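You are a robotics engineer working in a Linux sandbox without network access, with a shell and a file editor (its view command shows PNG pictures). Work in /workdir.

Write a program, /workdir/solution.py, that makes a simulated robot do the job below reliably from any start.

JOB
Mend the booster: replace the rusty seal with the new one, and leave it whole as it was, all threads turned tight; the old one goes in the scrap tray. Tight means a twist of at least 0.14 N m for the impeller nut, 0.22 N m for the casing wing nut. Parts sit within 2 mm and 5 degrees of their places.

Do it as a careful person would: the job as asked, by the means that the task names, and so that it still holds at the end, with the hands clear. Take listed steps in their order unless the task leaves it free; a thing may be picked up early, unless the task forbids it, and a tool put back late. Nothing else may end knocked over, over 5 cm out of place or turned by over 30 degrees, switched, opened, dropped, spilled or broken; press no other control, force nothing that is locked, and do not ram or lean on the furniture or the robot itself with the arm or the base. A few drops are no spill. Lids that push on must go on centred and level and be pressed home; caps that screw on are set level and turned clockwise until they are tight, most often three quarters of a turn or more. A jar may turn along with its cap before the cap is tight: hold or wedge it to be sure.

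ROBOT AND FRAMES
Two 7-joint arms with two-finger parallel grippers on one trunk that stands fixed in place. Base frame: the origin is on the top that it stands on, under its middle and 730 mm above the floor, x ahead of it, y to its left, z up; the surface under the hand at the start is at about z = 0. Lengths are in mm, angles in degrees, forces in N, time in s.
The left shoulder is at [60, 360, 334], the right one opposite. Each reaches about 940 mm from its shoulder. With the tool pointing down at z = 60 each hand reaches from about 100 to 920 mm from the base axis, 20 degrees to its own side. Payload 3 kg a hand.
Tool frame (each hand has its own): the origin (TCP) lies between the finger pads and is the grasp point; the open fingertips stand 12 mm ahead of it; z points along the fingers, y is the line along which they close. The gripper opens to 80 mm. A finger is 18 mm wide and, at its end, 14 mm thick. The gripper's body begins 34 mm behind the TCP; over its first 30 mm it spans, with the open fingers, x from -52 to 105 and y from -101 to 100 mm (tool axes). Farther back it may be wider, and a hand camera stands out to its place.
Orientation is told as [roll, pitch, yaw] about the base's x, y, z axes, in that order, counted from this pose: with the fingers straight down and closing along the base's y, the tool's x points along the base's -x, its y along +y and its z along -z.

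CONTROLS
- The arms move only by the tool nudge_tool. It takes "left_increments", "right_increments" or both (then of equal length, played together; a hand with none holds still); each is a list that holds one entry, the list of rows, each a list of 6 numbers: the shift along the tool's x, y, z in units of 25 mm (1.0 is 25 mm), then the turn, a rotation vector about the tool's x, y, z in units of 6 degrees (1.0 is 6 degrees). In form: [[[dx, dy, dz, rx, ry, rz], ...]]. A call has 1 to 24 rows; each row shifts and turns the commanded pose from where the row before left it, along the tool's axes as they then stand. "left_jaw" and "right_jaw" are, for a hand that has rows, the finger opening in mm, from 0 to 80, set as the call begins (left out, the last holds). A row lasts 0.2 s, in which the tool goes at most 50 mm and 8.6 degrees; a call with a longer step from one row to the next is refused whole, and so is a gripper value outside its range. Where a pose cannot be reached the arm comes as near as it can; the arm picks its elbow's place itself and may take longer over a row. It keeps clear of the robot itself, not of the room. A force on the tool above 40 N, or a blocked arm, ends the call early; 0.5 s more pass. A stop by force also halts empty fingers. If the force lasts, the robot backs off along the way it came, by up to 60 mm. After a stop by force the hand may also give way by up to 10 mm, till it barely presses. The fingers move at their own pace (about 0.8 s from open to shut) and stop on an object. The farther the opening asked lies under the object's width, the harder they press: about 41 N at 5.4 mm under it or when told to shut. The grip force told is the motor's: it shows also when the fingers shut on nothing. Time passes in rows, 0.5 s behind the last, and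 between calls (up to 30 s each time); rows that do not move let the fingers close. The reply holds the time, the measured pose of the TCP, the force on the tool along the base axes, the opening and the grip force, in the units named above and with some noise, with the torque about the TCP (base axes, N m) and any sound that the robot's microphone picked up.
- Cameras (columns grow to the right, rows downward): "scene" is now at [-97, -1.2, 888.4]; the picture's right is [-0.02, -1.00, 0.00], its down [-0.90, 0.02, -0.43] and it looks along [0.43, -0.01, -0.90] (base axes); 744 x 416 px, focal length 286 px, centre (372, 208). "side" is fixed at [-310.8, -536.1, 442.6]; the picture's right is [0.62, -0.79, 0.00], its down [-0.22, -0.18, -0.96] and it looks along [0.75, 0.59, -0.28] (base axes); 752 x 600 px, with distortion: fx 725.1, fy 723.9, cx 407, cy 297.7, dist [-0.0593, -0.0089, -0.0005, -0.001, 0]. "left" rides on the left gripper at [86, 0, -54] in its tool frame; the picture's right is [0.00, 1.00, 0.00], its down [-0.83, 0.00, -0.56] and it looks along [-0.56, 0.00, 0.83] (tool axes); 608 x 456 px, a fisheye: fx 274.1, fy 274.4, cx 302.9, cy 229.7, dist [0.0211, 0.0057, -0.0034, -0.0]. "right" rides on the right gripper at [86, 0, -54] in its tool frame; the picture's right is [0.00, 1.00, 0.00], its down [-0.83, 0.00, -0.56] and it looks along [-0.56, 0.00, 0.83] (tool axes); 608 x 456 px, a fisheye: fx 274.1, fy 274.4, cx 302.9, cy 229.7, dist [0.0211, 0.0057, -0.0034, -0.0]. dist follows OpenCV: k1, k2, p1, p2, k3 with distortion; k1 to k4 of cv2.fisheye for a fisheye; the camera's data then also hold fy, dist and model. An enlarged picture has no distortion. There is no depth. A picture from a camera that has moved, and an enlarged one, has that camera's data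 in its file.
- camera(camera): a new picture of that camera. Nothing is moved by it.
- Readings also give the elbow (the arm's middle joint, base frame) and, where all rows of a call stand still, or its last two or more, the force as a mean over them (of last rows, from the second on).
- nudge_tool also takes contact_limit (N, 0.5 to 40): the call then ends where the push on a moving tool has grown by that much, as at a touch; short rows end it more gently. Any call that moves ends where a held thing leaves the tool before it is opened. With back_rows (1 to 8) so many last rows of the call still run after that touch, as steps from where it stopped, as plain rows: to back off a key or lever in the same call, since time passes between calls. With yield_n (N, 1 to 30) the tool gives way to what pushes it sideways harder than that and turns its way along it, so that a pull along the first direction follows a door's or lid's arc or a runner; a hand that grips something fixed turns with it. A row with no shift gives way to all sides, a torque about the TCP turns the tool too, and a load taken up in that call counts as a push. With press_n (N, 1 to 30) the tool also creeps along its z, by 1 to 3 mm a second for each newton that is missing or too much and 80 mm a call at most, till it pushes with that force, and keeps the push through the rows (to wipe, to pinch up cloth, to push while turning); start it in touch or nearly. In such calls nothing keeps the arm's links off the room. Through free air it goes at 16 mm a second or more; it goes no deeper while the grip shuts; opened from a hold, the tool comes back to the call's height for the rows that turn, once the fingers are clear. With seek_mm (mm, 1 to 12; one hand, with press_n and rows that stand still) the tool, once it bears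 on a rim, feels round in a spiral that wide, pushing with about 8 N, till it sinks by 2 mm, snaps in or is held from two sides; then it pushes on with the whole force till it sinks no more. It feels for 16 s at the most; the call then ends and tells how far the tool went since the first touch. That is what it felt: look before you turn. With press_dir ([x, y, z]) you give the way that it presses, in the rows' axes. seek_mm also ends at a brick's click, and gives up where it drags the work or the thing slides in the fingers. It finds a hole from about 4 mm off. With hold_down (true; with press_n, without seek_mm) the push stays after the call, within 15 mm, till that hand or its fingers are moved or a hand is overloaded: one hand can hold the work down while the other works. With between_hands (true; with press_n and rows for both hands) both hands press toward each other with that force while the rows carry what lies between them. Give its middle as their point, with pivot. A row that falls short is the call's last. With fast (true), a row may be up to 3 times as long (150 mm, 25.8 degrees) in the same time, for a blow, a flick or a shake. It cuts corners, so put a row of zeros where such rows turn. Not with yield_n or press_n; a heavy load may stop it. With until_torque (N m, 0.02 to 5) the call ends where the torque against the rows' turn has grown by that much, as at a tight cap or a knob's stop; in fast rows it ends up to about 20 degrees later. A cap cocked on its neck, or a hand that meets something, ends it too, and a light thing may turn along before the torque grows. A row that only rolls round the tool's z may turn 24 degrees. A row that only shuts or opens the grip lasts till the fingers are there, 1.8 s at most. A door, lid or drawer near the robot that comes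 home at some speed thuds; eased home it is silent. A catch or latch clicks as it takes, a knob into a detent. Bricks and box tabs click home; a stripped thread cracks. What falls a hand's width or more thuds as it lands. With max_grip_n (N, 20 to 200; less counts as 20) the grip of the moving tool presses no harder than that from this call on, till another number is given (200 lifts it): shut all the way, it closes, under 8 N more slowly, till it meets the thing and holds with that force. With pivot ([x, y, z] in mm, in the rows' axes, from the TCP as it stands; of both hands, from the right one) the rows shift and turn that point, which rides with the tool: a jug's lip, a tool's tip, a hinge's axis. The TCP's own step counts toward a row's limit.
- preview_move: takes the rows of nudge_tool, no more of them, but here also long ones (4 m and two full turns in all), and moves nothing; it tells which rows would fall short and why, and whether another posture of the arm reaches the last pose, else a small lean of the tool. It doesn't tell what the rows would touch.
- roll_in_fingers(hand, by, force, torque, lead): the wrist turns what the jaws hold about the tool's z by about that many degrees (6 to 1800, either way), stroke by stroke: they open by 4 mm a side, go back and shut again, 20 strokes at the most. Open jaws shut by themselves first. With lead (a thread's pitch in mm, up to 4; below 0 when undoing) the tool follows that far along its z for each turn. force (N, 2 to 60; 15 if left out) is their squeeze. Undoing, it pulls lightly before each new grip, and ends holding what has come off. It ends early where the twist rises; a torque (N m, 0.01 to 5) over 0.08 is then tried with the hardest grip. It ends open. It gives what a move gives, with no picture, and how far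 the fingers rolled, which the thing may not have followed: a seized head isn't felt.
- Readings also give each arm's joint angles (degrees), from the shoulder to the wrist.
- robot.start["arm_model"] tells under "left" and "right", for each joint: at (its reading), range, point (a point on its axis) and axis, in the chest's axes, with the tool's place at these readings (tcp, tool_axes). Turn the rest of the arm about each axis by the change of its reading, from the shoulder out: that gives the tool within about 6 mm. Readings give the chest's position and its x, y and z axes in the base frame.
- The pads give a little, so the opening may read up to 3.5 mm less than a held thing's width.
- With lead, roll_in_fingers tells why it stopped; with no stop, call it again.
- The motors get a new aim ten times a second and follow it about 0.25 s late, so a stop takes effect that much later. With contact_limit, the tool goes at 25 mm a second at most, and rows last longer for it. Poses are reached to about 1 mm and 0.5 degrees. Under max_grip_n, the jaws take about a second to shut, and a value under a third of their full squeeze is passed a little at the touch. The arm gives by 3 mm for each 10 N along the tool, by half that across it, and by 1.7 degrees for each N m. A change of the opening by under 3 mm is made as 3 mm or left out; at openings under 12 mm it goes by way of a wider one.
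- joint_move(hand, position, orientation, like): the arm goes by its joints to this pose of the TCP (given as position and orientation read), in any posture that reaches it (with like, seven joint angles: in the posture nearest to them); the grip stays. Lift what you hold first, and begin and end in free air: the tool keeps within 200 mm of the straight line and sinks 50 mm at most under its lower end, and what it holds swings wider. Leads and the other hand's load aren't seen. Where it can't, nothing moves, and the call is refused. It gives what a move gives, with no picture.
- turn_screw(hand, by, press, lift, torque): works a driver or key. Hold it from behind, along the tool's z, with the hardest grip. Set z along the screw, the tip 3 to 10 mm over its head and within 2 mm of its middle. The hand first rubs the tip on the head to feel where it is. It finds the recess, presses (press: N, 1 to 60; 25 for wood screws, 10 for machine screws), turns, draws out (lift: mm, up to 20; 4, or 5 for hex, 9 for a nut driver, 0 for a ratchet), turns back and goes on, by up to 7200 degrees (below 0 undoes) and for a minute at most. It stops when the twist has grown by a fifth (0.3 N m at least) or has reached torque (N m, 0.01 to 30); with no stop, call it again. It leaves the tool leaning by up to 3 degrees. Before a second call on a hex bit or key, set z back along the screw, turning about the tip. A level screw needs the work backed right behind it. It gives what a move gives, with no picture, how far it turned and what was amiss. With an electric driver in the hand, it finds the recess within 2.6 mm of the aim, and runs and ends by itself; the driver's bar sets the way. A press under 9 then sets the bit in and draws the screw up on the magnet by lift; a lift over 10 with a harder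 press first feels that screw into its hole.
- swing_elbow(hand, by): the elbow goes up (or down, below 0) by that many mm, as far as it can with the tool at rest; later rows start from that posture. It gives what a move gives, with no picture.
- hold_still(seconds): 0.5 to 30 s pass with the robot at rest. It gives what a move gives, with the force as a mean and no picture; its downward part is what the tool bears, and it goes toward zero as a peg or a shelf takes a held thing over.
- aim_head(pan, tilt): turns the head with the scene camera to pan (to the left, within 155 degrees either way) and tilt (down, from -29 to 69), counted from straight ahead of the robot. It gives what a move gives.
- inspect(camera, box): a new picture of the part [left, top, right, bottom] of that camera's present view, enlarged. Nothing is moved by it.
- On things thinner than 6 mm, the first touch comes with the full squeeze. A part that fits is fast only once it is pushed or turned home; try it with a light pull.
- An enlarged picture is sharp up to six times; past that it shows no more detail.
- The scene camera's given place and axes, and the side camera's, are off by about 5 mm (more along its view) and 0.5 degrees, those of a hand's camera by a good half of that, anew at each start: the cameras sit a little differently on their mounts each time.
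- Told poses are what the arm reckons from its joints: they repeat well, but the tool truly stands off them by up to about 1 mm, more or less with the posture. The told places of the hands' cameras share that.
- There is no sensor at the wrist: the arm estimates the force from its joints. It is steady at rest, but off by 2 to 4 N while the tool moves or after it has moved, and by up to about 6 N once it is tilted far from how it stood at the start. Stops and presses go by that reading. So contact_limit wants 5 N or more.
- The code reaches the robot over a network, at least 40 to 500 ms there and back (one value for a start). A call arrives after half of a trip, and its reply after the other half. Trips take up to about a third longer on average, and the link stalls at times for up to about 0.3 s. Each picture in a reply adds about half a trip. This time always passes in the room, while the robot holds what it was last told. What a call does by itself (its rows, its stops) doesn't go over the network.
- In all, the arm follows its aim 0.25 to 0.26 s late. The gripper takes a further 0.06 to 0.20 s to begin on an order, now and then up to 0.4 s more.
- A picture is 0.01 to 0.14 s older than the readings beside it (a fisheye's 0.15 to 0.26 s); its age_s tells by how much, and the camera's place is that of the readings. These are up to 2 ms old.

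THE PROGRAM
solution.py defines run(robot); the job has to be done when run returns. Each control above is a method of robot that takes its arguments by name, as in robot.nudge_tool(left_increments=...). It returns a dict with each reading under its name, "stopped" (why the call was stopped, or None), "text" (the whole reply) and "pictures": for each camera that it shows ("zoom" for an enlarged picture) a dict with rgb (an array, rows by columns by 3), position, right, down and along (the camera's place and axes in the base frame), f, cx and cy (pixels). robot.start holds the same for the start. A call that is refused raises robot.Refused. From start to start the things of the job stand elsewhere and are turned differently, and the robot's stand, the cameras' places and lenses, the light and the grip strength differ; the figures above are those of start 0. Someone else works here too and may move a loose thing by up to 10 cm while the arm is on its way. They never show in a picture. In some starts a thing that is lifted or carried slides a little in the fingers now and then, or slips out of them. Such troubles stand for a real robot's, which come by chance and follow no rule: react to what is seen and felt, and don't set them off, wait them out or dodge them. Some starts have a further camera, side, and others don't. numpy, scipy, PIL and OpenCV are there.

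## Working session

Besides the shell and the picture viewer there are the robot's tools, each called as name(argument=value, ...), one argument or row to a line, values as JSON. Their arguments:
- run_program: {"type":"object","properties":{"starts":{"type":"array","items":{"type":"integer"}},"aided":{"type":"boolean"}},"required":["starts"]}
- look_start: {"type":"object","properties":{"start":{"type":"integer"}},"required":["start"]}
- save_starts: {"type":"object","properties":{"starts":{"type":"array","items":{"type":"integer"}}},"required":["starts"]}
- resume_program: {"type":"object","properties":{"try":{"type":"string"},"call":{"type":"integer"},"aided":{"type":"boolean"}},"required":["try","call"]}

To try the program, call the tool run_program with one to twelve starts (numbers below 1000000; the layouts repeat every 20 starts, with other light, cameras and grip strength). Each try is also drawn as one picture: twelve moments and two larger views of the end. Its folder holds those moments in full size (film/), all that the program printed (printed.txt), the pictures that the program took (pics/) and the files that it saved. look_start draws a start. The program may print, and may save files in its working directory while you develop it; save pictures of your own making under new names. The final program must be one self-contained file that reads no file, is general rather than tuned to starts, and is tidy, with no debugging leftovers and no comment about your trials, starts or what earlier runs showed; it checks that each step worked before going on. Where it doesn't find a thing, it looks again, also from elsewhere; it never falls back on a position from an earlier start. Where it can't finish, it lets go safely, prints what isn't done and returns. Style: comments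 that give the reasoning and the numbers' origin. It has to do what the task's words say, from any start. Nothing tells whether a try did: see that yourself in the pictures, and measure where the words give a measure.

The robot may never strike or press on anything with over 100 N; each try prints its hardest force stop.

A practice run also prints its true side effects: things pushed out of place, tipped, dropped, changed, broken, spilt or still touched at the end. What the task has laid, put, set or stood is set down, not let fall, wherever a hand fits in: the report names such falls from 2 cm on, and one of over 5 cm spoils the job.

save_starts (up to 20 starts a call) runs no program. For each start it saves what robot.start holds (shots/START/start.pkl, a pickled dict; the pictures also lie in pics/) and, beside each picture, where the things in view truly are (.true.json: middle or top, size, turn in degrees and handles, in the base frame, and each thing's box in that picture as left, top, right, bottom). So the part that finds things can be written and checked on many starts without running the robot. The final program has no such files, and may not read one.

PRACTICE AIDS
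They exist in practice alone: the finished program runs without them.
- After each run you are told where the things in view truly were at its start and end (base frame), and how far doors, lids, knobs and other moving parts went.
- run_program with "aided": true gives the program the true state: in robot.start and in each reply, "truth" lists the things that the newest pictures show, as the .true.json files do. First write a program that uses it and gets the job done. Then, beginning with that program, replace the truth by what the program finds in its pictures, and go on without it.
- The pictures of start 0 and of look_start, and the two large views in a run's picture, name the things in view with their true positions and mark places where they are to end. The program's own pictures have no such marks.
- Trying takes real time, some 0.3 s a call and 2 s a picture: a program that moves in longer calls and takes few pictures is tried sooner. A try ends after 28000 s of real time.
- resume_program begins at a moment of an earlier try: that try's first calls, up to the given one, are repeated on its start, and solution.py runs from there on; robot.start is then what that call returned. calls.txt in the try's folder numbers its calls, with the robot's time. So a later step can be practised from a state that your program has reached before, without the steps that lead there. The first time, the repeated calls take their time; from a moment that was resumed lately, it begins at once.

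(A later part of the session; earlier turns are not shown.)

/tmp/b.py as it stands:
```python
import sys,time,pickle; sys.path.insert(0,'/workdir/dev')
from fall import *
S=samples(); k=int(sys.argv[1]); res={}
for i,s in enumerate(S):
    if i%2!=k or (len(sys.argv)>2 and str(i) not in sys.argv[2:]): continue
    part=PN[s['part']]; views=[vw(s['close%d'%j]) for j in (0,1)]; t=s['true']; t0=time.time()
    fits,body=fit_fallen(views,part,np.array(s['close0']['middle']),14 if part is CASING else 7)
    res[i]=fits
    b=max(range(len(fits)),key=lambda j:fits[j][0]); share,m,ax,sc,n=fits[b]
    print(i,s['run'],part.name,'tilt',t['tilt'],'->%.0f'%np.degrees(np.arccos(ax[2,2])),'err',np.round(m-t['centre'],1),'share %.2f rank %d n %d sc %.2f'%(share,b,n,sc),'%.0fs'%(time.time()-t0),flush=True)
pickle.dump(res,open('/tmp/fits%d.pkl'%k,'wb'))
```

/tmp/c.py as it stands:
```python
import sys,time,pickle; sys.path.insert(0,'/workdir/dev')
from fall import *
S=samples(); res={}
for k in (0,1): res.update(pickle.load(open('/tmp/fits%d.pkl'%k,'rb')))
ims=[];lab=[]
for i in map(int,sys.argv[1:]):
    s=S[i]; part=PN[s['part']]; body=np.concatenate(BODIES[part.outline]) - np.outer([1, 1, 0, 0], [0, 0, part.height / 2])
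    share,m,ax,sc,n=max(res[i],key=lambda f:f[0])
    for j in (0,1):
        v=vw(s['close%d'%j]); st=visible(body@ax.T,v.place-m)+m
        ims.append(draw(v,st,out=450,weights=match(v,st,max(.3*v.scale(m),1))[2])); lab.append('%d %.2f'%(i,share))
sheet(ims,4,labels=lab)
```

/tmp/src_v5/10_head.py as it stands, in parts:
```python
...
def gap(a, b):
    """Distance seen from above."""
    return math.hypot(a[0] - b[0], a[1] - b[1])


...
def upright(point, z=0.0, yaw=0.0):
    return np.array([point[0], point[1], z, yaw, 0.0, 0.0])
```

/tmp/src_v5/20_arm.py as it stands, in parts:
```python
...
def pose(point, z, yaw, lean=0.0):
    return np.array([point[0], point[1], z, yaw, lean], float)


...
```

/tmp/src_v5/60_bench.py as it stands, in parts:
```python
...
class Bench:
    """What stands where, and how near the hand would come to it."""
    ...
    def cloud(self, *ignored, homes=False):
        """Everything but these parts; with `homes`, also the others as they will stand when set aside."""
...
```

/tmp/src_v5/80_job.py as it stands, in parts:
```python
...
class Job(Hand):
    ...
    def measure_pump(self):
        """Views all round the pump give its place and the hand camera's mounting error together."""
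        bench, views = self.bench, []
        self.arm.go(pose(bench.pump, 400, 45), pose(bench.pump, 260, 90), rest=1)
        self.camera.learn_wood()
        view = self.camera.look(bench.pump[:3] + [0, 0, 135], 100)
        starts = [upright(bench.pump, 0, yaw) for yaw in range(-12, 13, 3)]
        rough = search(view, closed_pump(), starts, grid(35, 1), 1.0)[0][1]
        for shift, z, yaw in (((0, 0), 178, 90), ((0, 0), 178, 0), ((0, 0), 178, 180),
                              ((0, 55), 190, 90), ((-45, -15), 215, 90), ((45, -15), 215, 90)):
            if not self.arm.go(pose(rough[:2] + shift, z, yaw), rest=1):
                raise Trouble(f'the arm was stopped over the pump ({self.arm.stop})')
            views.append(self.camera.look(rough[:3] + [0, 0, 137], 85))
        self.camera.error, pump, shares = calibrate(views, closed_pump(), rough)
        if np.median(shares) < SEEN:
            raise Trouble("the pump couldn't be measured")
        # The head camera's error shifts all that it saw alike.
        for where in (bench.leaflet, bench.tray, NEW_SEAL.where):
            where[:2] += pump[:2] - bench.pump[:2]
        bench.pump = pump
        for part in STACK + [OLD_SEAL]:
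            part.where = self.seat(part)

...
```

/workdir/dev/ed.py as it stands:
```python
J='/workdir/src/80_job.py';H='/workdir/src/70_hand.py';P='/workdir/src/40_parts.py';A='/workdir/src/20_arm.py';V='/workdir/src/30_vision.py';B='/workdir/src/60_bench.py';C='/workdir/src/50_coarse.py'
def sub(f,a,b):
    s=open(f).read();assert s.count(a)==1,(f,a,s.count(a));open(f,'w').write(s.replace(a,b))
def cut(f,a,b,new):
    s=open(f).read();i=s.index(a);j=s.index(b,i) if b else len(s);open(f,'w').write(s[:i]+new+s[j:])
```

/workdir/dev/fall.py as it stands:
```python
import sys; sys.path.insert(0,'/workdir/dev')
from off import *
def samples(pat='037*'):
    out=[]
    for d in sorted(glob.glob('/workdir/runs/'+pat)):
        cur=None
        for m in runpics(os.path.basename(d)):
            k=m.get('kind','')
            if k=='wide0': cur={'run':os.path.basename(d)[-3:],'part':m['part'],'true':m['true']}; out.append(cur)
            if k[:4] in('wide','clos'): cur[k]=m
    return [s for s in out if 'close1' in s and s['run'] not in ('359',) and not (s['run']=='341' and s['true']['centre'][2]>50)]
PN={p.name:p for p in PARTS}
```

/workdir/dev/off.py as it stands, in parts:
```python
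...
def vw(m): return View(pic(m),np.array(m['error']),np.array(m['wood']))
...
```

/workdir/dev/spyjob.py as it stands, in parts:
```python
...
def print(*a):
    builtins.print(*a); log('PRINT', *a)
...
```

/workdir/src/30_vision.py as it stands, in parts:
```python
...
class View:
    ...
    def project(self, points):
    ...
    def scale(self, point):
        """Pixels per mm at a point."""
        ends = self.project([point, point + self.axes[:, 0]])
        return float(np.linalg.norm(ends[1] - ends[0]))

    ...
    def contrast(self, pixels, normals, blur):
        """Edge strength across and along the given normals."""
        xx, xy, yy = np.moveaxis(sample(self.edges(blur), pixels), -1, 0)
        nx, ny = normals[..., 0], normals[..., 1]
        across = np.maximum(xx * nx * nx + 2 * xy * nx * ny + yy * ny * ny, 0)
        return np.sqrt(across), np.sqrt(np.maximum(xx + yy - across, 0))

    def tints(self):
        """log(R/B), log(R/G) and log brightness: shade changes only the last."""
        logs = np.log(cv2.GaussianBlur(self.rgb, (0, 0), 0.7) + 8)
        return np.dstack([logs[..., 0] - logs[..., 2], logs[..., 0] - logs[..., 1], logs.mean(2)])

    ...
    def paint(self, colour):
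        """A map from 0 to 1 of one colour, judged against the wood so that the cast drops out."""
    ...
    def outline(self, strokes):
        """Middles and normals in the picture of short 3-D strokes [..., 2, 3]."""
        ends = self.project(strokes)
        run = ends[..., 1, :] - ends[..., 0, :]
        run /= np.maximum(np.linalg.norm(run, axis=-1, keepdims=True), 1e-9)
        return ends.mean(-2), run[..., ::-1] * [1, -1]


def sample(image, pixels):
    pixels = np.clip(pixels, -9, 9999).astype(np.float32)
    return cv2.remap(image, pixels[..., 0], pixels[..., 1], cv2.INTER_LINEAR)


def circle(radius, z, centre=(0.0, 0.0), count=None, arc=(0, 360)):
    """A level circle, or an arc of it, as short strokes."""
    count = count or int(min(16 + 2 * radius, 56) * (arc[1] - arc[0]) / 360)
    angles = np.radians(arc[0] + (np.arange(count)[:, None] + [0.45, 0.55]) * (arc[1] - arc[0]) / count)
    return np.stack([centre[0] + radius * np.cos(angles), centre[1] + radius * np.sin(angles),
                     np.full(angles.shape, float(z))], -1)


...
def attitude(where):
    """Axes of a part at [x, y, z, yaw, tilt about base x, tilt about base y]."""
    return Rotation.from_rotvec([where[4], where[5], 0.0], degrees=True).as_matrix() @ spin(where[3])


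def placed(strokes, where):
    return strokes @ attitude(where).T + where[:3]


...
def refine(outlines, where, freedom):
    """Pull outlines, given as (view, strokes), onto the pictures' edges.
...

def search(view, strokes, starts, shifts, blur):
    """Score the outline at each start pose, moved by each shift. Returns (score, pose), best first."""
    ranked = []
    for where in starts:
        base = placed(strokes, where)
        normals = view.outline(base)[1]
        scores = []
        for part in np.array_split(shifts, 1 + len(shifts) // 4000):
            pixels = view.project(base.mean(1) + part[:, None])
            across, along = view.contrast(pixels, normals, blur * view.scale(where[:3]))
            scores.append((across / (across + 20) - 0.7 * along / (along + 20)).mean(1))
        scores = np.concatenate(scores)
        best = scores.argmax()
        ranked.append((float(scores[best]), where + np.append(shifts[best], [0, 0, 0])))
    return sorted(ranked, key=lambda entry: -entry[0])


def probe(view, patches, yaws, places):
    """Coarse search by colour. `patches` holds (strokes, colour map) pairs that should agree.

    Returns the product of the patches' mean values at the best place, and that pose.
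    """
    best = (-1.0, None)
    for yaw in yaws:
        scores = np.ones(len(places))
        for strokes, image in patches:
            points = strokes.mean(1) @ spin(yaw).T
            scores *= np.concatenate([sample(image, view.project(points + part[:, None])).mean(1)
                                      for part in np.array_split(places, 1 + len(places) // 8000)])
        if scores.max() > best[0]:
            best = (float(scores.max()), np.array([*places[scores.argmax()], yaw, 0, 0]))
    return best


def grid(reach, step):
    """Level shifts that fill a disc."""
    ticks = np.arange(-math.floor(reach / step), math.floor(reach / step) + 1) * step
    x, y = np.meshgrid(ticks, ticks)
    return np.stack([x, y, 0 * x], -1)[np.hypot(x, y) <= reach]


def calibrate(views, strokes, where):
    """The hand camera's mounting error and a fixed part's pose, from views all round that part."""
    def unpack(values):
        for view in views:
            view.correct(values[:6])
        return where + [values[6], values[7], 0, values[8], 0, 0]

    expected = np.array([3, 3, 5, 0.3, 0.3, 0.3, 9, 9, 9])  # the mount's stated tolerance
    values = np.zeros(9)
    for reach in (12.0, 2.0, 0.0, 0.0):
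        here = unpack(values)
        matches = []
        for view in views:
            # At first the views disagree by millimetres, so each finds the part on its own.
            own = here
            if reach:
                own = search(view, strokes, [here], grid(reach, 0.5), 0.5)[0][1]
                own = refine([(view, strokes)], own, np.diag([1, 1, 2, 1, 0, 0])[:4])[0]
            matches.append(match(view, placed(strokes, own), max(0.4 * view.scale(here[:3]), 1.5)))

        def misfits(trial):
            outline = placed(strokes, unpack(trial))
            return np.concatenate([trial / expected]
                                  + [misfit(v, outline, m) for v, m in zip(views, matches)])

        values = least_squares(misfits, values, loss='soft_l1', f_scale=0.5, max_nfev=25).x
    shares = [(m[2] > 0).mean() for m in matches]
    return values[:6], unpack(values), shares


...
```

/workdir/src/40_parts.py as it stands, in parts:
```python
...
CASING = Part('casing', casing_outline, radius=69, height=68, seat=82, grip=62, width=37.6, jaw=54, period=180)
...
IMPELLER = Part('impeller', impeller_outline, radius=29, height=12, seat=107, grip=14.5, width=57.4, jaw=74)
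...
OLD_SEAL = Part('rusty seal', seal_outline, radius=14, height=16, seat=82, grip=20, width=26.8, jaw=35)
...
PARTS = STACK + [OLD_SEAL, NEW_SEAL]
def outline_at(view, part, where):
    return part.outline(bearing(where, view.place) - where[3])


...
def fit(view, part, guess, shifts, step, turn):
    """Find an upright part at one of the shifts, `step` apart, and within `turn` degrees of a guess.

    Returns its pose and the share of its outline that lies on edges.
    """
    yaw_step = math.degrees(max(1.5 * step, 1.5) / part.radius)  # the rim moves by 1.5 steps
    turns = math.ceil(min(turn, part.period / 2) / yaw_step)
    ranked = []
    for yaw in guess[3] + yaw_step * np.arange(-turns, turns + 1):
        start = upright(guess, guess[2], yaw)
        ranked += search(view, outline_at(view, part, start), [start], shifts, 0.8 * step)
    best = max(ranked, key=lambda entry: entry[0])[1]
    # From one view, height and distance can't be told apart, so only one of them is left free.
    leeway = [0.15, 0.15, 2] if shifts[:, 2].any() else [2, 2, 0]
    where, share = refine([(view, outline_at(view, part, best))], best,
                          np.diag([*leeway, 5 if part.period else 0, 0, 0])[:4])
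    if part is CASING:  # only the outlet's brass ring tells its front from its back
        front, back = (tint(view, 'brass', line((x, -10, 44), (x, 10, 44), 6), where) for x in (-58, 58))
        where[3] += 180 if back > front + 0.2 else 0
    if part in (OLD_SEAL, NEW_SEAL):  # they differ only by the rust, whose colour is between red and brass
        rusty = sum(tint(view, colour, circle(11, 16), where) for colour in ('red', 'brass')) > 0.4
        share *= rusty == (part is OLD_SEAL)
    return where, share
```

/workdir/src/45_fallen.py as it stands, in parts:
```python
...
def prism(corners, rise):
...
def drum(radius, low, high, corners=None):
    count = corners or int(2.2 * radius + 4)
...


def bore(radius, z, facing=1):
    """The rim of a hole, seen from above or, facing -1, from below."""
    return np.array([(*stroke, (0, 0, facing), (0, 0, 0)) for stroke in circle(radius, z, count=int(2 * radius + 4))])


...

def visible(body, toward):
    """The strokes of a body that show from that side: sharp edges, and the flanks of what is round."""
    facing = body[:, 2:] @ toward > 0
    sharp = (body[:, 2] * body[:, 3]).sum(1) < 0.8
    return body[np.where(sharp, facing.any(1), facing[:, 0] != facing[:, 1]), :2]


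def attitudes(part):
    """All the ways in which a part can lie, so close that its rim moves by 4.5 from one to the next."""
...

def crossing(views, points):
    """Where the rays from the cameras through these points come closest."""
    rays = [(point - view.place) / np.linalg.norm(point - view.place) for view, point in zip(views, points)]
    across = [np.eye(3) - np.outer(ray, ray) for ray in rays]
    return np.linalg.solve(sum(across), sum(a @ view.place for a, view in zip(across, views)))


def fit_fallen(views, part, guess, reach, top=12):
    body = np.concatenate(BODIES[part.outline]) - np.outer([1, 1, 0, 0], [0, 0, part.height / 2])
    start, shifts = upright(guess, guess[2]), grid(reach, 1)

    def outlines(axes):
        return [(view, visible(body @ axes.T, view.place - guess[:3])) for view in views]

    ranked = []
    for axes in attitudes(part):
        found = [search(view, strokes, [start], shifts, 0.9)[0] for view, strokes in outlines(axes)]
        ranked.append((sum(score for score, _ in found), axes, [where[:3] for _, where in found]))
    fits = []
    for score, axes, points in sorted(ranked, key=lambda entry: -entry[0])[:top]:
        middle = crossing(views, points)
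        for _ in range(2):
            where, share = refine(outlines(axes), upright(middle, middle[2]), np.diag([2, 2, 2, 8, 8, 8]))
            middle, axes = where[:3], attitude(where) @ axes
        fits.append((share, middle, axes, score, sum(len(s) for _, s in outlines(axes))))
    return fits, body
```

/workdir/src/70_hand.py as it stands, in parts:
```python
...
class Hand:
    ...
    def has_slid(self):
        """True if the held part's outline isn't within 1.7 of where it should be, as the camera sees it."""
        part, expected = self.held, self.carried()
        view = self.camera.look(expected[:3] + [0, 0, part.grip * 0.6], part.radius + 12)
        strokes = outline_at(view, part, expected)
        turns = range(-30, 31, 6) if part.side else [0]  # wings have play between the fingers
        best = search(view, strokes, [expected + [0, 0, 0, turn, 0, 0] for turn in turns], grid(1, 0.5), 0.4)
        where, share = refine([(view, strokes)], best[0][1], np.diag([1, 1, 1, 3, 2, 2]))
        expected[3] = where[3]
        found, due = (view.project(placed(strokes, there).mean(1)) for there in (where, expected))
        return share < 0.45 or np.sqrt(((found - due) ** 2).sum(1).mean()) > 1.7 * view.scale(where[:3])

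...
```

View /tmp/m1.png

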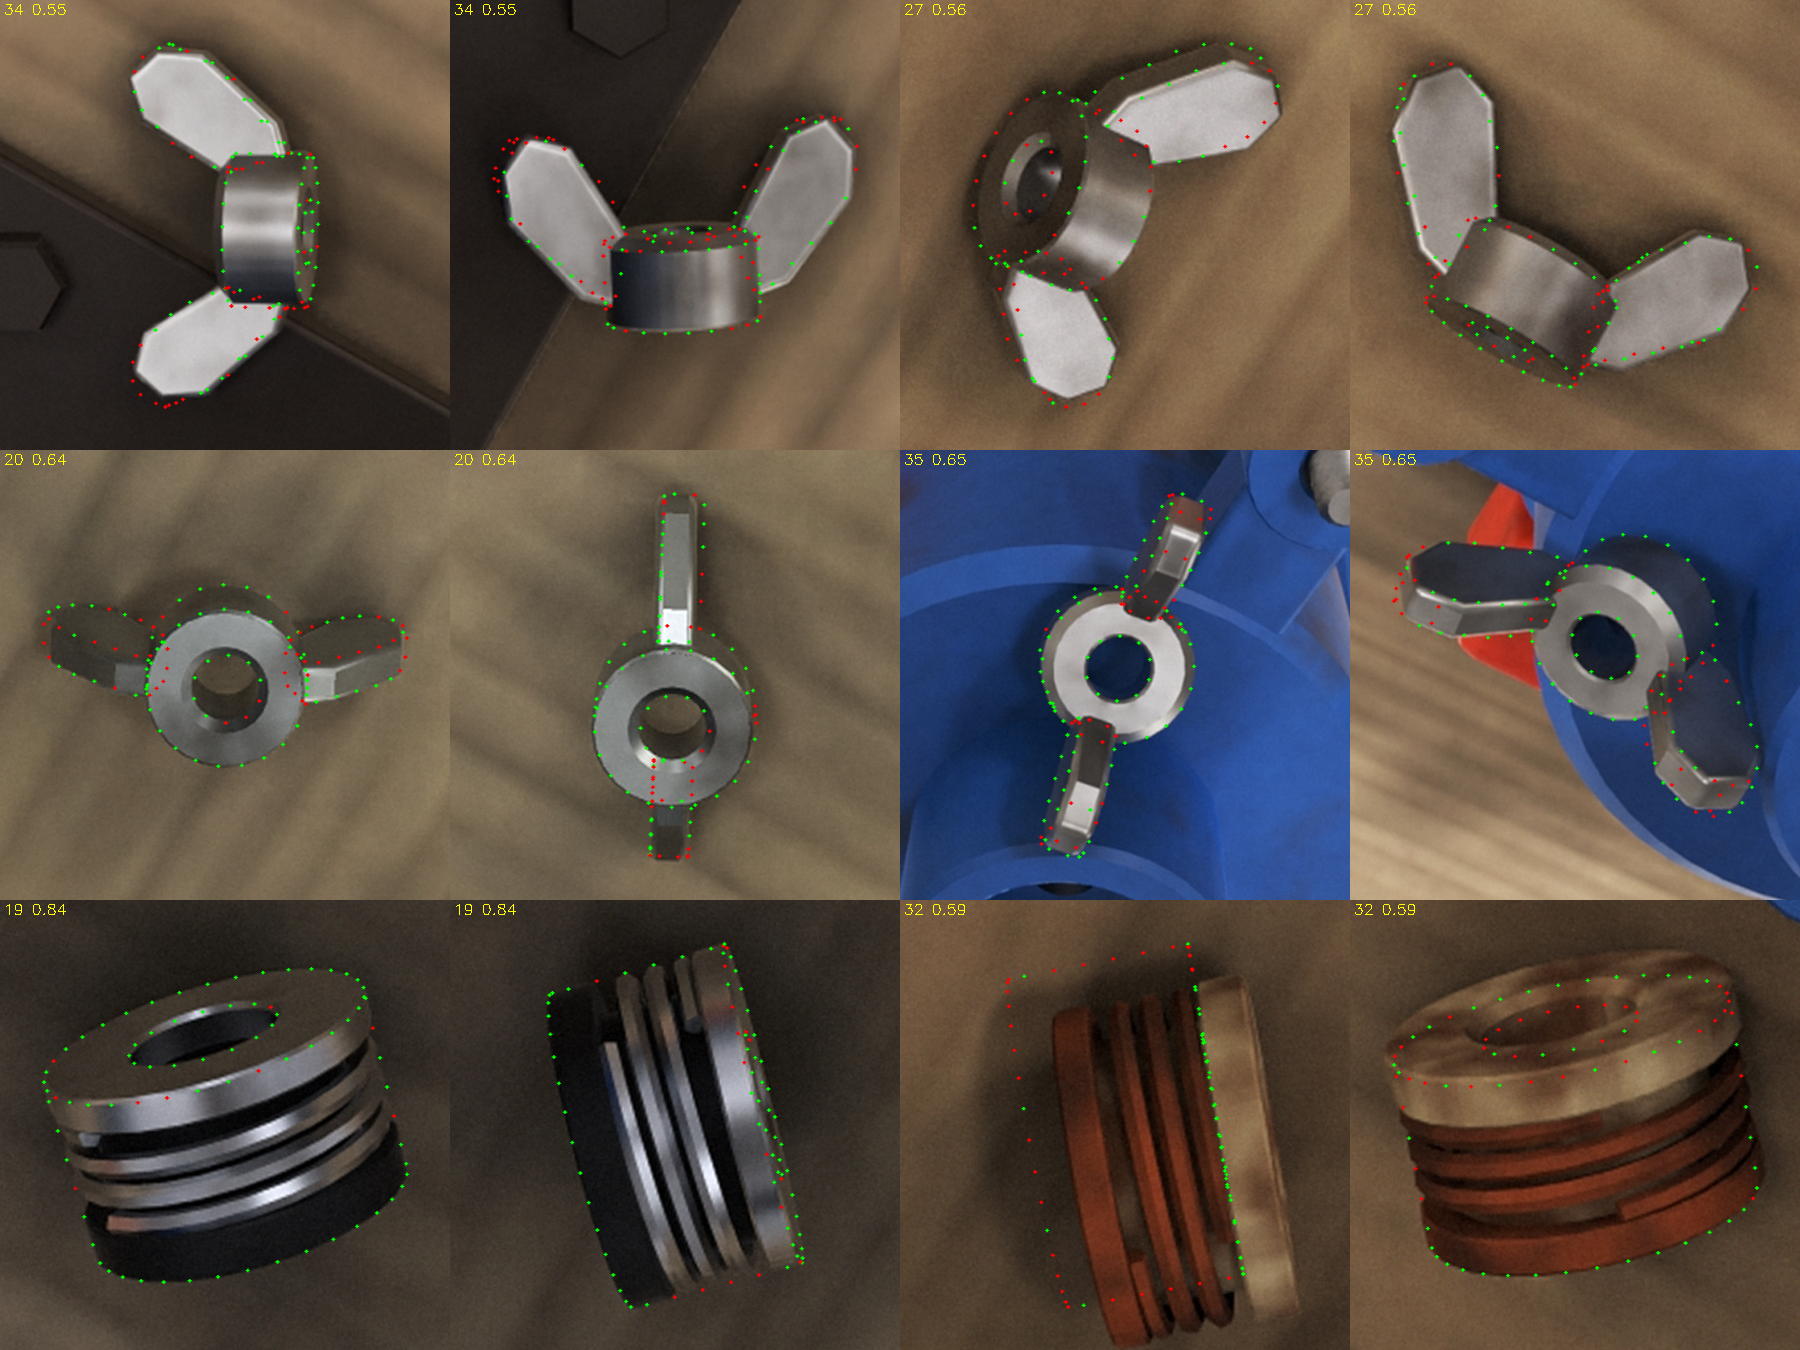

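```bash
cd /workdir && cat > /tmp/e.py <<'E'
import sys; sys.path.insert(0,'/workdir/dev')
from ed import *
F='/workdir/src/45_fallen.py'
cut(V,"def search(","def probe(",'''def agreement(view, strokes, shifts, blur):
    """How well an outline lies on the picture's edges when moved by each shift; `blur` is in mm."""
    middles, normals = strokes.mean(1), view.outline(strokes)[1]
    scores = []
    for some in np.array_split(shifts, 1 + len(shifts) // 4000):
        across, along = view.contrast(view.project(middles + some[:, None]), normals, blur * view.scale(middles.mean(0)))
        scores.append((across / (across + 20) - 0.7 * along / (along + 20)).mean(1))
    return np.concatenate(scores)


def search(view, strokes, starts, shifts, blur):
    """The best score of an outline at any start pose moved by any shift, and that pose."""
    scores = np.array([agreement(view, placed(strokes, where), shifts, blur) for where in starts])
    start, shift = np.unravel_index(scores.argmax(), scores.shape)
    return scores.max(), starts[start] + np.append(shifts[shift], [0, 0, 0])


''')
sub(V,"grid(reach, 0.5), 0.5)[0][1]","grid(reach, 0.5), 0.5)[1]")
sub(P,"ranked += search(view, outline_at(view, part, start), [start], shifts, 0.8 * step)","ranked.append(search(view, outline_at(view, part, start), [start], shifts, 0.8 * step))")
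sub(H,"best[0][1], np.diag","best[1], np.diag")
sub(J,"grid(35, 1), 1.0)[0][1]","grid(35, 1), 1.0)[1]")
cut(F,"def bore(","def visible(",'''def ring(radius, z, facing):
    """A circle drawn on a body: on its top (facing 1), its foot (-1) or its side (0)."""
    return np.array([(*stroke, (0, 0, facing) if facing else stroke.mean(0) * [1, 1, 0] / radius, (0, 0, 0))
                     for stroke in circle(radius, z, count=int(2 * radius + 4))])


WING = [(8, 3.1), (11, 4.3), (17.8, 11.3), (18.4, 16.2), (15.6, 19.3), (11.9, 17.8), (6.4, 9.5)]
BODIES = {
    wing_outline: [drum(8, 0.2, 7.9), ring(3.4, 8.5, 1), ring(6.8, 9, 1), ring(4.2, 0, -1)]
    + [prism([(side * x, -2, z) for x, z in WING], (0, 4, 0)) for side in (-1, 1)],
    hex_outline: [drum(10.97, 0, 13, 6), ring(4.2, 13, 1), ring(4.2, 0, -1)],
    seal_outline: [drum(13.9, 0.2, 15.8), ring(14, 3.5, 0), ring(14, 12.7, 0), ring(6.4, 15.7, 1), ring(6.4, 0.3, -1)],
    spacer_outline: [drum(10.9, 0.2, 8.8), ring(6.3, 8.6, 1), ring(6.3, 0.4, -1)],
    impeller_outline: [drum(29, 0.2, 9.6), ring(17.05, 9.6, 1), ring(10, 11.7, 1), ring(5.35, 11.6, 1), ring(5.35, 0.2, -1)],
    casing_outline: [drum(18.7, 55, 68), ring(14.25, 68.3, 1), ring(36.9, 45.15, 1), ring(39.9, 41.75, 1)]}


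''')
cut(F,"def crossing(",None,'''def fit_fallen(views, part, guess, reach, top=12):
    body = np.concatenate(BODIES[part.outline]) - np.outer([1, 1, 0, 0], [0, 0, part.height / 2])
    places = guess[:3] + np.concatenate([grid(reach, 1.4) + [0, 0, z] for z in np.arange(-reach, reach + 1, 2.5)])

    def outlines(axes):
        return [(view, visible(body @ axes.T, view.place - guess[:3])) for view in views]

    ranked = []
    for axes in attitudes(part):
        scores = sum(agreement(view, strokes[::2] + guess[:3], places - guess[:3], 0.9) for view, strokes in outlines(axes))
        ranked.append((scores.max(), axes, places[scores.argmax()]))
    fits = []
    for score, axes, middle in sorted(ranked, key=lambda entry: -entry[0])[:top]:
        for _ in range(2):
            where, share = refine(outlines(axes), upright(middle, middle[2]), np.diag([2, 2, 2, 8, 8, 8]))
            middle, axes = where[:3], attitude(where) @ axes
        fits.append((share, middle, axes, score, sum(len(s) for _, s in outlines(axes))))
    return fits, body
''')
E
python3 /tmp/e.py; sed -i 's/key=lambda j:fits\[j\]\[0\])/key=lambda j:(fits[j][0]-.4)*fits[j][4])/; s/14 if part is CASING else 7/15 if part is CASING else 7.5/' /tmp/b.py;  sed -i 's/key=lambda f:f\[0\])/key=lambda f:(f[0]-.4)*f[4])/' /tmp/c.py
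export OMP_NUM_THREADS=1; (python3 /tmp/b.py 0 > /tmp/a.txt 2>&1 & python3 /tmp/b.py 1 > /tmp/b.txt 2>&1; wait); sort -k3,4 /tmp/a.txt /tmp/b.txt
```

```text
40 353 casing tilt 0 ->1 err [7.6 9.2 0.4] share 0.67 rank 4 n 539 sc 0.66 18s
47 356 casing tilt 0 ->1 err [9.1 7.6 0.4] share 0.66 rank 0 n 539 sc 0.77 18s
8 342 casing tilt 0 ->0 err [-3.4 11.1  1.5] share 0.52 rank 6 n 539 sc 0.59 16s
16 343 impeller nut tilt 180 ->0 err [-1.5  1.5  0.8] share 0.45 rank 1 n 136 sc 0.37 2s
2 340 impeller nut tilt 0 ->0 err [ 0.1 -0.3  1. ] share 0.94 rank 0 n 136 sc 0.75 1s
22 346 impeller nut tilt 90 ->90 err [0.4 0.2 1.8] share 0.87 rank 0 n 136 sc 0.72 1s
29 348 impeller nut tilt 90 ->90 err [-0.2 -0.5  0.5] share 0.85 rank 0 n 136 sc 0.55 1s
41 353 impeller nut tilt 90 ->86 err [ 0.5  0.6 -0. ] share 0.68 rank 0 n 136 sc 0.71 1s
48 356 impeller nut tilt 90 ->90 err [0.4 0.4 0.2] share 0.82 rank 2 n 136 sc 0.62 1s
9 342 impeller nut tilt 90 ->90 err [-0.2  0.4  1.1] share 0.95 rank 2 n 136 sc 0.65 1s
10 342 impeller tilt 0 ->1 err [-0.5 -0.3  2.1] share 0.78 rank 6 n 370 sc 0.94 4s
17 343 impeller tilt 0 ->1 err [-0.6  0.1  1. ] share 0.81 rank 8 n 369 sc 0.84 4s
23 346 impeller tilt 0 ->0 err [0.  0.5 2.4] share 0.73 rank 5 n 368 sc 0.90 4s
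3 340 impeller tilt 71 ->70 err [-0.5  0.4  0.3] share 0.81 rank 9 n 370 sc 0.73 4s
30 348 impeller tilt 0 ->1 err [0.1 0.1 0.5] share 0.80 rank 3 n 369 sc 0.87 4s
42 353 impeller tilt 0 ->1 err [0.4 1.  0.3] share 0.91 rank 2 n 369 sc 0.84 5s
49 356 impeller tilt 0 ->2 err [-0.7  0.3  1.1] share 0.84 rank 5 n 369 sc 0.90 5s
0 340 left wing nut tilt 0 ->2 err [-0.4  0.1  1.5] share 0.59 rank 2 n 275 sc 0.56 15s
14 343 left wing nut tilt 117 ->118 err [-0.3  0.2  1.6] share 0.69 rank 9 n 234 sc 0.45 14s
20 346 left wing nut tilt 180 ->179 err [0.8 0.3 1.2] share 0.63 rank 1 n 242 sc 0.57 14s
27 348 left wing nut tilt 117 ->118 err [ 0.5 -0.1  0.7] share 0.68 rank 0 n 239 sc 0.73 15s
34 349 left wing nut tilt 101 ->101 err [-0.1 -0.6  2.6] share 0.64 rank 10 n 262 sc 0.65 14s
36 351 left wing nut tilt 117 ->118 err [-0.4  0.6  1.3] share 0.68 rank 11 n 242 sc 0.46 14s
38 353 left wing nut tilt 180 ->177 err [1.4 0.1 0.4] share 0.54 rank 1 n 241 sc 0.53 16s
45 356 left wing nut tilt 0 ->2 err [0.2 0.2 0.7] share 0.68 rank 0 n 274 sc 0.68 16s
5 341 left wing nut tilt 180 ->178 err [ 2.   0.9 -4.5] share 0.41 rank 2 n 244 sc 0.52 15s
6 342 left wing nut tilt 169 ->168 err [ 0.1 -0.1  1.6] share 0.63 rank 0 n 250 sc 0.67 15s
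13 342 new seal tilt 180 ->3 err [ 0.  -0.1  2. ] share 0.88 rank 5 n 222 sc 0.77 1s
19 343 new seal tilt 90 ->88 err [-0.2  0.   1. ] share 0.57 rank 4 n 222 sc 0.52 1s
26 346 new seal tilt 0 ->3 err [-0.3  0.8  1.8] share 0.82 rank 2 n 222 sc 1.03 1s
33 348 new seal tilt 90 ->90 err [ 0.3  0.9 -0.3] share 0.69 rank 0 n 222 sc 0.62 1s
4 340 new seal tilt 0 ->1 err [-1.  -0.1  1.6] share 0.88 rank 7 n 222 sc 0.82 1s
44 353 new seal tilt 0 ->75 err [5.7 2.9 2.5] share 0.02 rank 8 n 222 sc 0.22 1s
52 356 new seal tilt 0 ->1 err [-0.5 -0.1  0.8] share 0.87 rank 5 n 222 sc 0.97 2s
1 340 right wing nut tilt 0 ->3 err [ 0.  -0.4  1.8] share 0.66 rank 5 n 273 sc 0.55 15s
15 343 right wing nut tilt 0 ->1 err [-0.9  0.4  1.3] share 0.68 rank 0 n 274 sc 0.63 14s
21 346 right wing nut tilt 0 ->1 err [0.8 0.2 1.7] share 0.76 rank 0 n 271 sc 0.60 14s
28 348 right wing nut tilt 117 ->117 err [-0.4  0.   0. ] share 0.63 rank 0 n 239 sc 0.65 15s
35 349 right wing nut tilt 27 ->27 err [ 0.4 -0.6  0.8] share 0.75 rank 0 n 265 sc 0.69 15s
37 351 right wing nut tilt 5 ->5 err [-0.1  0.1 -0. ] share 0.72 rank 0 n 275 sc 0.63 16s
39 353 right wing nut tilt 0 ->1 err [-0.   0.4 -0. ] share 0.70 rank 1 n 270 sc 0.58 17s
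46 356 right wing nut tilt 0 ->1 err [-0.1  0.6 -0. ] share 0.71 rank 2 n 266 sc 0.63 17s
7 342 right wing nut tilt 0 ->1 err [ 0.3 -0.6  1.6] share 0.67 rank 2 n 271 sc 0.57 15s
12 342 rusty seal tilt 90 ->89 err [ 0.   0.3 -0.7] share 0.74 rank 1 n 222 sc 0.64 1s
18 343 rusty seal tilt 0 ->1 err [0.  0.1 1.7] share 0.82 rank 0 n 222 sc 0.71 1s
25 346 rusty seal tilt 90 ->95 err [-0.5  1.7 -1.9] share 0.41 rank 3 n 222 sc 0.47 1s
32 348 rusty seal tilt 90 ->89 err [-0.1 -0.2  0.8] share 0.78 rank 1 n 222 sc 0.56 1s
43 353 rusty seal tilt 90 ->90 err [-0.2  0.2  0.4] share 0.65 rank 0 n 222 sc 0.56 2s
51 356 rusty seal tilt 90 ->91 err [0.2 0.2 0.3] share 0.70 rank 1 n 222 sc 0.70 2s
11 342 spacer tilt 0 ->1 err [0.2 0.2 1. ] share 1.00 rank 4 n 126 sc 1.16 1s
24 346 spacer tilt 0 ->2 err [ 1.  -0.1  2.5] share 0.94 rank 8 n 125 sc 1.04 1s
31 348 spacer tilt 0 ->0 err [ 0.2  0.  -0.4] share 0.99 rank 2 n 124 sc 1.20 1s
50 356 spacer tilt 180 ->1 err [-0.2 -0.2  0.1] share 0.98 rank 9 n 126 sc 1.07 1s
```

```bash
cd /workdir && cat > /tmp/d.py <<'E'
import sys,time,pickle; sys.path.insert(0,'/workdir/dev')
from fall import *
S=samples()
def maps(view,part):
    warm,ruddy,light=np.moveaxis(view.tints()-view.wood,-1,0)
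    if part is CASING: return [view.paint('blue')]
    if part is IMPELLER: return [view.paint('brass')]
    if part is OLD_SEAL: return [view.paint('red')+view.paint('brass')]
    return [view.paint('grey'), view.paint('grey')*np.clip((light+0.9)/0.5,0,1)]
def cands(views,part,places,a,b,c):
    sc=[]
    for view in views:
        size=view.scale(places.mean(0))*min(part.radius,35 if part in(CASING,IMPELLER) else 12)
        blobs=np.max([cv2.GaussianBlur(im,(0,0),a*size)-c*cv2.GaussianBlur(im,(0,0),b*size) for im in maps(view,part)],0)
        sc.append(np.concatenate([sample(blobs,view.project(p)[None])[0] for p in np.array_split(places,1+len(places)//20000)]))
    sc=np.minimum(*sc); out=[]
    while sc.max()>0.04 and len(out)<12:
        i=sc.argmax(); out.append((sc[i],places[i])); sc[np.hypot(*(places-places[i])[:,:2].T)<max(min(part.radius,35),14)]=-1
    return out
a,b,c=map(float,sys.argv[1:4])
for i,s in enumerate(S):
    if i in(16,44): continue
    m=s['wide0']; part=PN[s['part']]; views=[vw(s['wide%d'%j]) for j in (0,1)]; t=np.array(s['true']['centre'])
    B=Bench(np.array([60,-360.])); B.pump,B.tray,B.leaflet,B.walls=[np.array(m[k]) for k in('pump','tray','leaflet','walls')]
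    for p in PARTS: p.where=np.array(m['others'][p.name]) if p.name in m['others'] else None
    mid=np.array(m['middle'][:3])
    if mid[2]>50: places=np.concatenate([grid(75,2.5)+[*mid[:2],z] for z in range(88,152,4)])
    else:
        places=np.concatenate([grid(110,2.5)+[*mid[:2],z] for z in ((6,16) if part is not CASING else (45,))]); places=places[np.hypot(*(places-B.pump[:3])[:,:2].T)>52]
    from scipy.spatial import cKDTree
    cl=B.cloud(part); ok=np.ones(len(places),bool)
    for ball in cl[np.linalg.norm(cl[:,:3]-mid,axis=1)-cl[:,3]<140]: ok&=np.linalg.norm(places-ball[:3],axis=1)>ball[3]+1
    C=cands(views,part,places[ok],a,b,c)
    r=[k for k,(sc,p) in enumerate(C) if gap(p,t)<max(12,part.radius*.6)]
    print(i,s['run'],part.name[:12],s['true']['tilt'],'z%d'%t[2],'rank',r[:1],np.round(C[r[0]][1]-t) if r else '',' '.join(('*' if k in r else '')+'%.2f'%sc for k,(sc,p) in enumerate(C)))
E
python3 /tmp/d.py 0.5 1.5 1.0 | sort -k3,4
```

```text
40 353 casing 0 z34 rank [0] [  0. -10.  11.] *0.48 *0.40 *0.34 *0.21 0.17 *0.09 0.04 0.04
47 356 casing 0 z34 rank [0] [21.  4. 11.] *0.54 *0.37 *0.32 0.27 0.26 0.13 0.10 *0.06
8 342 casing 0 z34 rank [0] [-8. -8. 11.] *0.53 *0.38 *0.35 0.26 *0.19 0.10 0.08
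10 342 impeller 0 z6 rank [0] [ 3.  2. 10.] *0.44 0.24 0.19 0.18 0.15 0.12
17 343 impeller 0 z6 rank [0] [4. 0. 0.] *0.52 0.27 0.18 0.18 0.16 0.14
23 346 impeller 0 z6 rank [0] [ 0. -1. 10.] *0.46 0.22 0.19 0.18 0.16 0.13 0.07
30 348 impeller 0 z6 rank [0] [-2.  2. 10.] *0.46 0.20 0.17 0.14 0.12 0.10
42 353 impeller 0 z6 rank [0] [1. 3. 0.] *0.56 0.25 0.23 0.19 0.18 0.14
49 356 impeller 0 z6 rank [0] [ 9. -2. 10.] *0.43 0.27 0.19 0.11 0.09 0.08 0.04
3 340 impeller 71 z112 rank [0] [ -2.  15. -24.] *0.17 *0.17 0.10 0.08 0.06
2 340 impeller nut 0 z123 rank [1] [-0.  3.  9.] 0.31 *0.30 0.27 0.24 0.23 0.22 0.19 0.18 0.16 0.15 0.15 0.15
22 346 impeller nut 90 z10 rank [0] [2. 0. 6.] *0.50 0.31 0.27 0.24 0.24 0.24 0.21 0.19 0.18 0.17 0.17 0.17
29 348 impeller nut 90 z10 rank [0] [-3. -1.  6.] *0.38 0.25 0.22 0.19 0.19 0.18 0.18 0.17 0.12 0.12 0.11 0.11
41 353 impeller nut 90 z10 rank [1] [-1. -0.  6.] 0.48 *0.39 0.37 0.35 0.32 0.30 0.29 0.29 0.29 0.28 0.28 0.27
48 356 impeller nut 90 z16 rank [2] [-1. -3.  0.] 0.45 0.45 *0.40 0.38 0.37 0.28 0.26 0.25 0.24 0.24 0.24 0.23
9 342 impeller nut 90 z10 rank [0] [-2.  2.  6.] *0.45 0.26 0.25 0.25 0.21 0.19 0.19 0.19 0.16 0.13 0.08 0.06
0 340 left wing nu 0 z10 rank [0] [-0.  2. -4.] *0.43
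14 343 left wing nu 117 z6 rank []  
20 346 left wing nu 180 z10 rank [0] [ 1. -1.  6.] *0.46
27 348 left wing nu 117 z6 rank [0] [3. 1. 0.] *0.44 0.23 0.16 0.08
34 349 left wing nu 101 z7 rank [1] [-8. -4. -1.] 0.54 *0.40 *0.33 0.28 0.27 0.24 0.20 0.19 0.18 0.18
36 351 left wing nu 117 z6 rank [0] [-2.  2.  0.] *0.41 0.11 0.10
38 353 left wing nu 180 z10 rank [0] [ 2. -1.  6.] *0.39 0.05
45 356 left wing nu 0 z10 rank [0] [-1. -0. -4.] *0.37
5 341 left wing nu 180 z10 rank [0] [1. 0. 6.] *0.47
6 342 left wing nu 169 z13 rank [1] [-0. -7. -7.] 0.44 *0.33 0.28 0.27 0.27 0.25 0.22 0.22 0.20 0.19 0.08 0.06
13 342 new seal 180 z8 rank [0] [ 1. -5. -2.] *0.46 0.44 0.39 *0.39 0.39 0.33 0.20 0.16 0.14 0.12 0.11 0.10
19 343 new seal 90 z14 rank [0] [0. 0. 2.] *0.57 0.28 0.28 0.26 0.25 0.24 0.24 0.21 0.20 0.19 0.15 0.15
26 346 new seal 0 z8 rank [0] [-1.  1.  8.] *0.63 0.42 0.41 0.35 0.35 0.33 0.29 0.29 0.27 0.25 0.25 0.23
33 348 new seal 90 z14 rank [1] [-2.  3.  2.] 0.53 *0.42 0.32 0.29 0.26 0.24 0.23 0.23 0.22 0.22 0.19 0.16
4 340 new seal 0 z8 rank [1] [-5. -3. -2.] 0.46 *0.45 *0.42 *0.35 0.22 0.15 0.15 0.10 0.10 0.06 0.05 0.05
52 356 new seal 0 z8 rank [0] [-1. -5. -2.] *0.50 *0.40 0.37 0.31 *0.31 0.24 0.23 0.20 0.10 0.08 0.07 0.06
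1 340 right wing n 0 z10 rank [1] [-1.  1. -4.] 0.59 *0.41 0.31 0.26 0.25 0.23 0.22 0.22 0.20 0.18 0.13 0.10
15 343 right wing n 0 z10 rank [7] [-3.  2. -4.] 0.39 0.31 0.30 0.27 0.26 0.26 0.24 *0.20 0.18 0.18 0.17 0.16
21 346 right wing n 0 z10 rank [1] [ 0.  1. -4.] 0.50 *0.32 0.31 0.29 0.28 0.21 0.19 0.17 0.17 0.11 0.09 0.06
28 348 right wing n 117 z6 rank [1] [-3. -2.  0.] 0.56 *0.42 0.28 0.19 0.17 0.16 0.14 0.12 0.04
35 349 right wing n 27 z139 rank [0] [-1.  2.  1.] *0.39 0.30 0.27 0.25 0.22 0.21 0.17 0.11 0.11 0.10 0.09 0.09
37 351 right wing n 5 z137 rank [0] [-1. -3.  7.] *0.40 0.31 0.27 0.27 0.22 0.21 0.21 0.16 0.16 0.14 0.13 0.13
39 353 right wing n 0 z10 rank [0] [-2.  1. -4.] *0.32 0.22 0.21 0.18 0.17 0.13 0.12 0.11 0.11 0.10 0.09 0.08
46 356 right wing n 0 z137 rank [0] [-2.  1. -1.] *0.40 0.30 0.27 0.23 0.22 0.21 0.18 0.18 0.14 0.13 0.11 0.11
7 342 right wing n 0 z10 rank [0] [ 0.  2. -4.] *0.43 0.32 0.25 0.24 0.24 0.21 0.18 0.18 0.14 0.11 0.10 0.10
12 342 rusty seal 90 z14 rank [2] [-1.  5.  2.] 0.38 0.37 *0.36 0.34 0.34 0.28 0.28 0.26 0.25 0.25 0.21 0.18
18 343 rusty seal 0 z8 rank [0] [-6. -5. -2.] *0.40 *0.35 *0.29 0.13 0.06
25 346 rusty seal 90 z14 rank [0] [3. 5. 2.] *0.43 0.24 0.16 0.08
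32 348 rusty seal 90 z14 rank [0] [6. 1. 2.] *0.45 0.22 *0.22 0.06
43 353 rusty seal 90 z14 rank [0] [-1.  5. -8.] *0.47 0.39 0.39 0.39 0.38 0.32 0.31 *0.30 0.20 0.14 0.11 0.06
51 356 rusty seal 90 z14 rank [0] [-0.  7.  2.] *0.42 0.38 0.37 0.35 0.33 0.31 0.31 0.26 0.22 0.21 0.15 0.13
11 342 spacer 0 z5 rank [0] [ 2. -5.  1.] *0.37 0.33 *0.28 0.19 0.14 0.09 0.06
24 346 spacer 0 z5 rank [0] [ 4. -3.  1.] *0.48 *0.37 0.19 0.14 *0.11 0.10 0.08 0.08 0.07 0.05 0.05
31 348 spacer 0 z5 rank [1] [ 4.  4. 11.] 0.48 *0.37 0.35 0.34 *0.31 0.29 0.26 0.26 0.23 0.23 0.22 0.20
50 356 spacer 180 z5 rank [0] [ 2. -1. 11.] *0.41 0.29 *0.20 0.18 0.18 0.13 0.10 0.07 0.06 0.06 0.05 0.05
```

```bash
cd /workdir && cat > /tmp/a.py <<'E'
import numpy as np
from scipy.optimize import fsolve
def fk(q2,q4,q6):
    d=lambda a:np.array([np.sin(np.radians(a)),np.cos(np.radians(a))])
    el=np.array([0,334])+316*d(q2)+82.5*d(q2+90)
    a=q2+q4; j6=el+384*d(a)-82.5*d(a+90); b=a+q6
    j7=j6+88*d(b-90); return j7+207*d(b),b,el
print(fk(3.66,114.57,61.74))
for lean in (-55,-35,0,12,24,35):
    row=[]
    for D in range(300,760,50):
        f=lambda q:[*(fk(*q)[0]-[D,20]),fk(*q)[1]-(180-lean)]
        q=fsolve(f,[30,130,20]); row.append('%d:s%d q4 %d q6 %d'%(D,D-207*np.sin(np.radians(lean)),q[1],q[2]))
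    print(lean,' | '.join(row))
E
python3 /tmp/a.py 2>&1 | grep -v -i warn
```

```text
 improvement from the last five Jacobian evaluations.
  q=fsolve(f,[30,130,20]); row.append('%d:s%d q4 %d q6 %d'%(D,D-207*np.sin(np.radians(lean)),q[1],q[2]))
 improvement from the last ten iterations.
  q=fsolve(f,[30,130,20]); row.append('%d:s%d q4 %d q6 %d'%(D,D-207*np.sin(np.radians(lean)),q[1],q[2]))
(array([567.96113236, 328.18560842]), 179.97, array([102.50378991, 644.08905665]))
-55 300:s469 q4 132 q6 70 | 350:s519 q4 122 q6 76 | 400:s569 q4 111 q6 81 | 450:s619 q4 99 q6 88 | 500:s669 q4 84 q6 95 | 550:s719 q4 64 q6 105 | 600:s769 q4 26 q6 120 | 650:s819 q4 26 q6 110 | 700:s869 q4 26 q6 99 | 750:s919 q4 26 q6 86
-35 300:s418 q4 147 q6 46 | 350:s468 q4 138 q6 51 | 400:s518 q4 128 q6 56 | 450:s568 q4 117 q6 61 | 500:s618 q4 106 q6 67 | 550:s668 q4 92 q6 74 | 600:s718 q4 76 q6 82 | 650:s768 q4 51 q6 94 | 700:s818 q4 26 q6 97 | 750:s868 q4 26 q6 85
0 300:s300 q4 169 q6 -5 | 350:s350 q4 161 q6 0 | 400:s400 q4 153 q6 6 | 450:s450 q4 144 q6 11 | 500:s500 q4 134 q6 16 | 550:s550 q4 124 q6 21 | 600:s600 q4 113 q6 27 | 650:s650 q4 101 q6 33 | 700:s700 q4 87 q6 40 | 750:s750 q4 69 q6 49
12 300:s256 q4 173 q6 -27 | 350:s306 q4 166 q6 -20 | 400:s356 q4 158 q6 -13 | 450:s406 q4 150 q6 -8 | 500:s456 q4 141 q6 -2 | 550:s506 q4 131 q6 3 | 600:s556 q4 121 q6 8 | 650:s606 q4 110 q6 14 | 700:s656 q4 98 q6 21 | 750:s706 q4 83 q6 28
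24 300:s215 q4 174 q6 -52 | 350:s265 q4 168 q6 -43 | 400:s315 q4 161 q6 -35 | 450:s365 q4 153 q6 -28 | 500:s415 q4 145 q6 -22 | 550:s465 q4 136 q6 -16 | 600:s515 q4 126 q6 -10 | 650:s565 q4 116 q6 -4 | 700:s615 q4 105 q6 2 | 750:s665 q4 91 q6 9
35 300:s181 q4 172 q6 -74 | 350:s231 q4 167 q6 -63 | 400:s281 q4 161 q6 -54 | 450:s331 q4 154 q6 -47 | 500:s381 q4 146 q6 -40 | 550:s431 q4 138 q6 -33 | 600:s481 q4 129 q6 -27 | 650:s531 q4 119 q6 -20 | 700:s581 q4 108 q6 -14 | 750:s631 q4 96 q6 -7
```

```bash
cd /workdir
grep -c "FIT fit1[01][0-9]" runs/02[5-9]*/log.txt runs/03[3-7]*/log.txt | grep -v ":0"; grep -h "FIT fit1[01][0-9]" runs/03[3-7]*/log.txt | awk '{print $3,$4}' | sort | uniq -c; grep -h "FIT fit1[01][0-9] new" runs/03[3-7]*/log.txt | cut -c1-220 | head -40
```

```text
runs/025_start109/log.txt:13
runs/025_start133/log.txt:14
runs/025_start155/log.txt:7
runs/025_start178/log.txt:7
runs/025_start21/log.txt:4
runs/025_start42/log.txt:22
runs/025_start63/log.txt:13
runs/025_start84/log.txt:58
runs/028_start229/log.txt:1
runs/028_start236/log.txt:2
runs/033_start241/log.txt:246
runs/033_start244/log.txt:10
runs/036_start332/log.txt:1
runs/036_start335/log.txt:1
    256 impeller nut
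      1 new seal
      1 spacer [320.6
FIT fit110 new seal [ 451.54 -397.07    0.      0.      0.      0.  ] share 0.75 guess [ 47.9 -38.2   0.    0.    0.    0. ] true None
```

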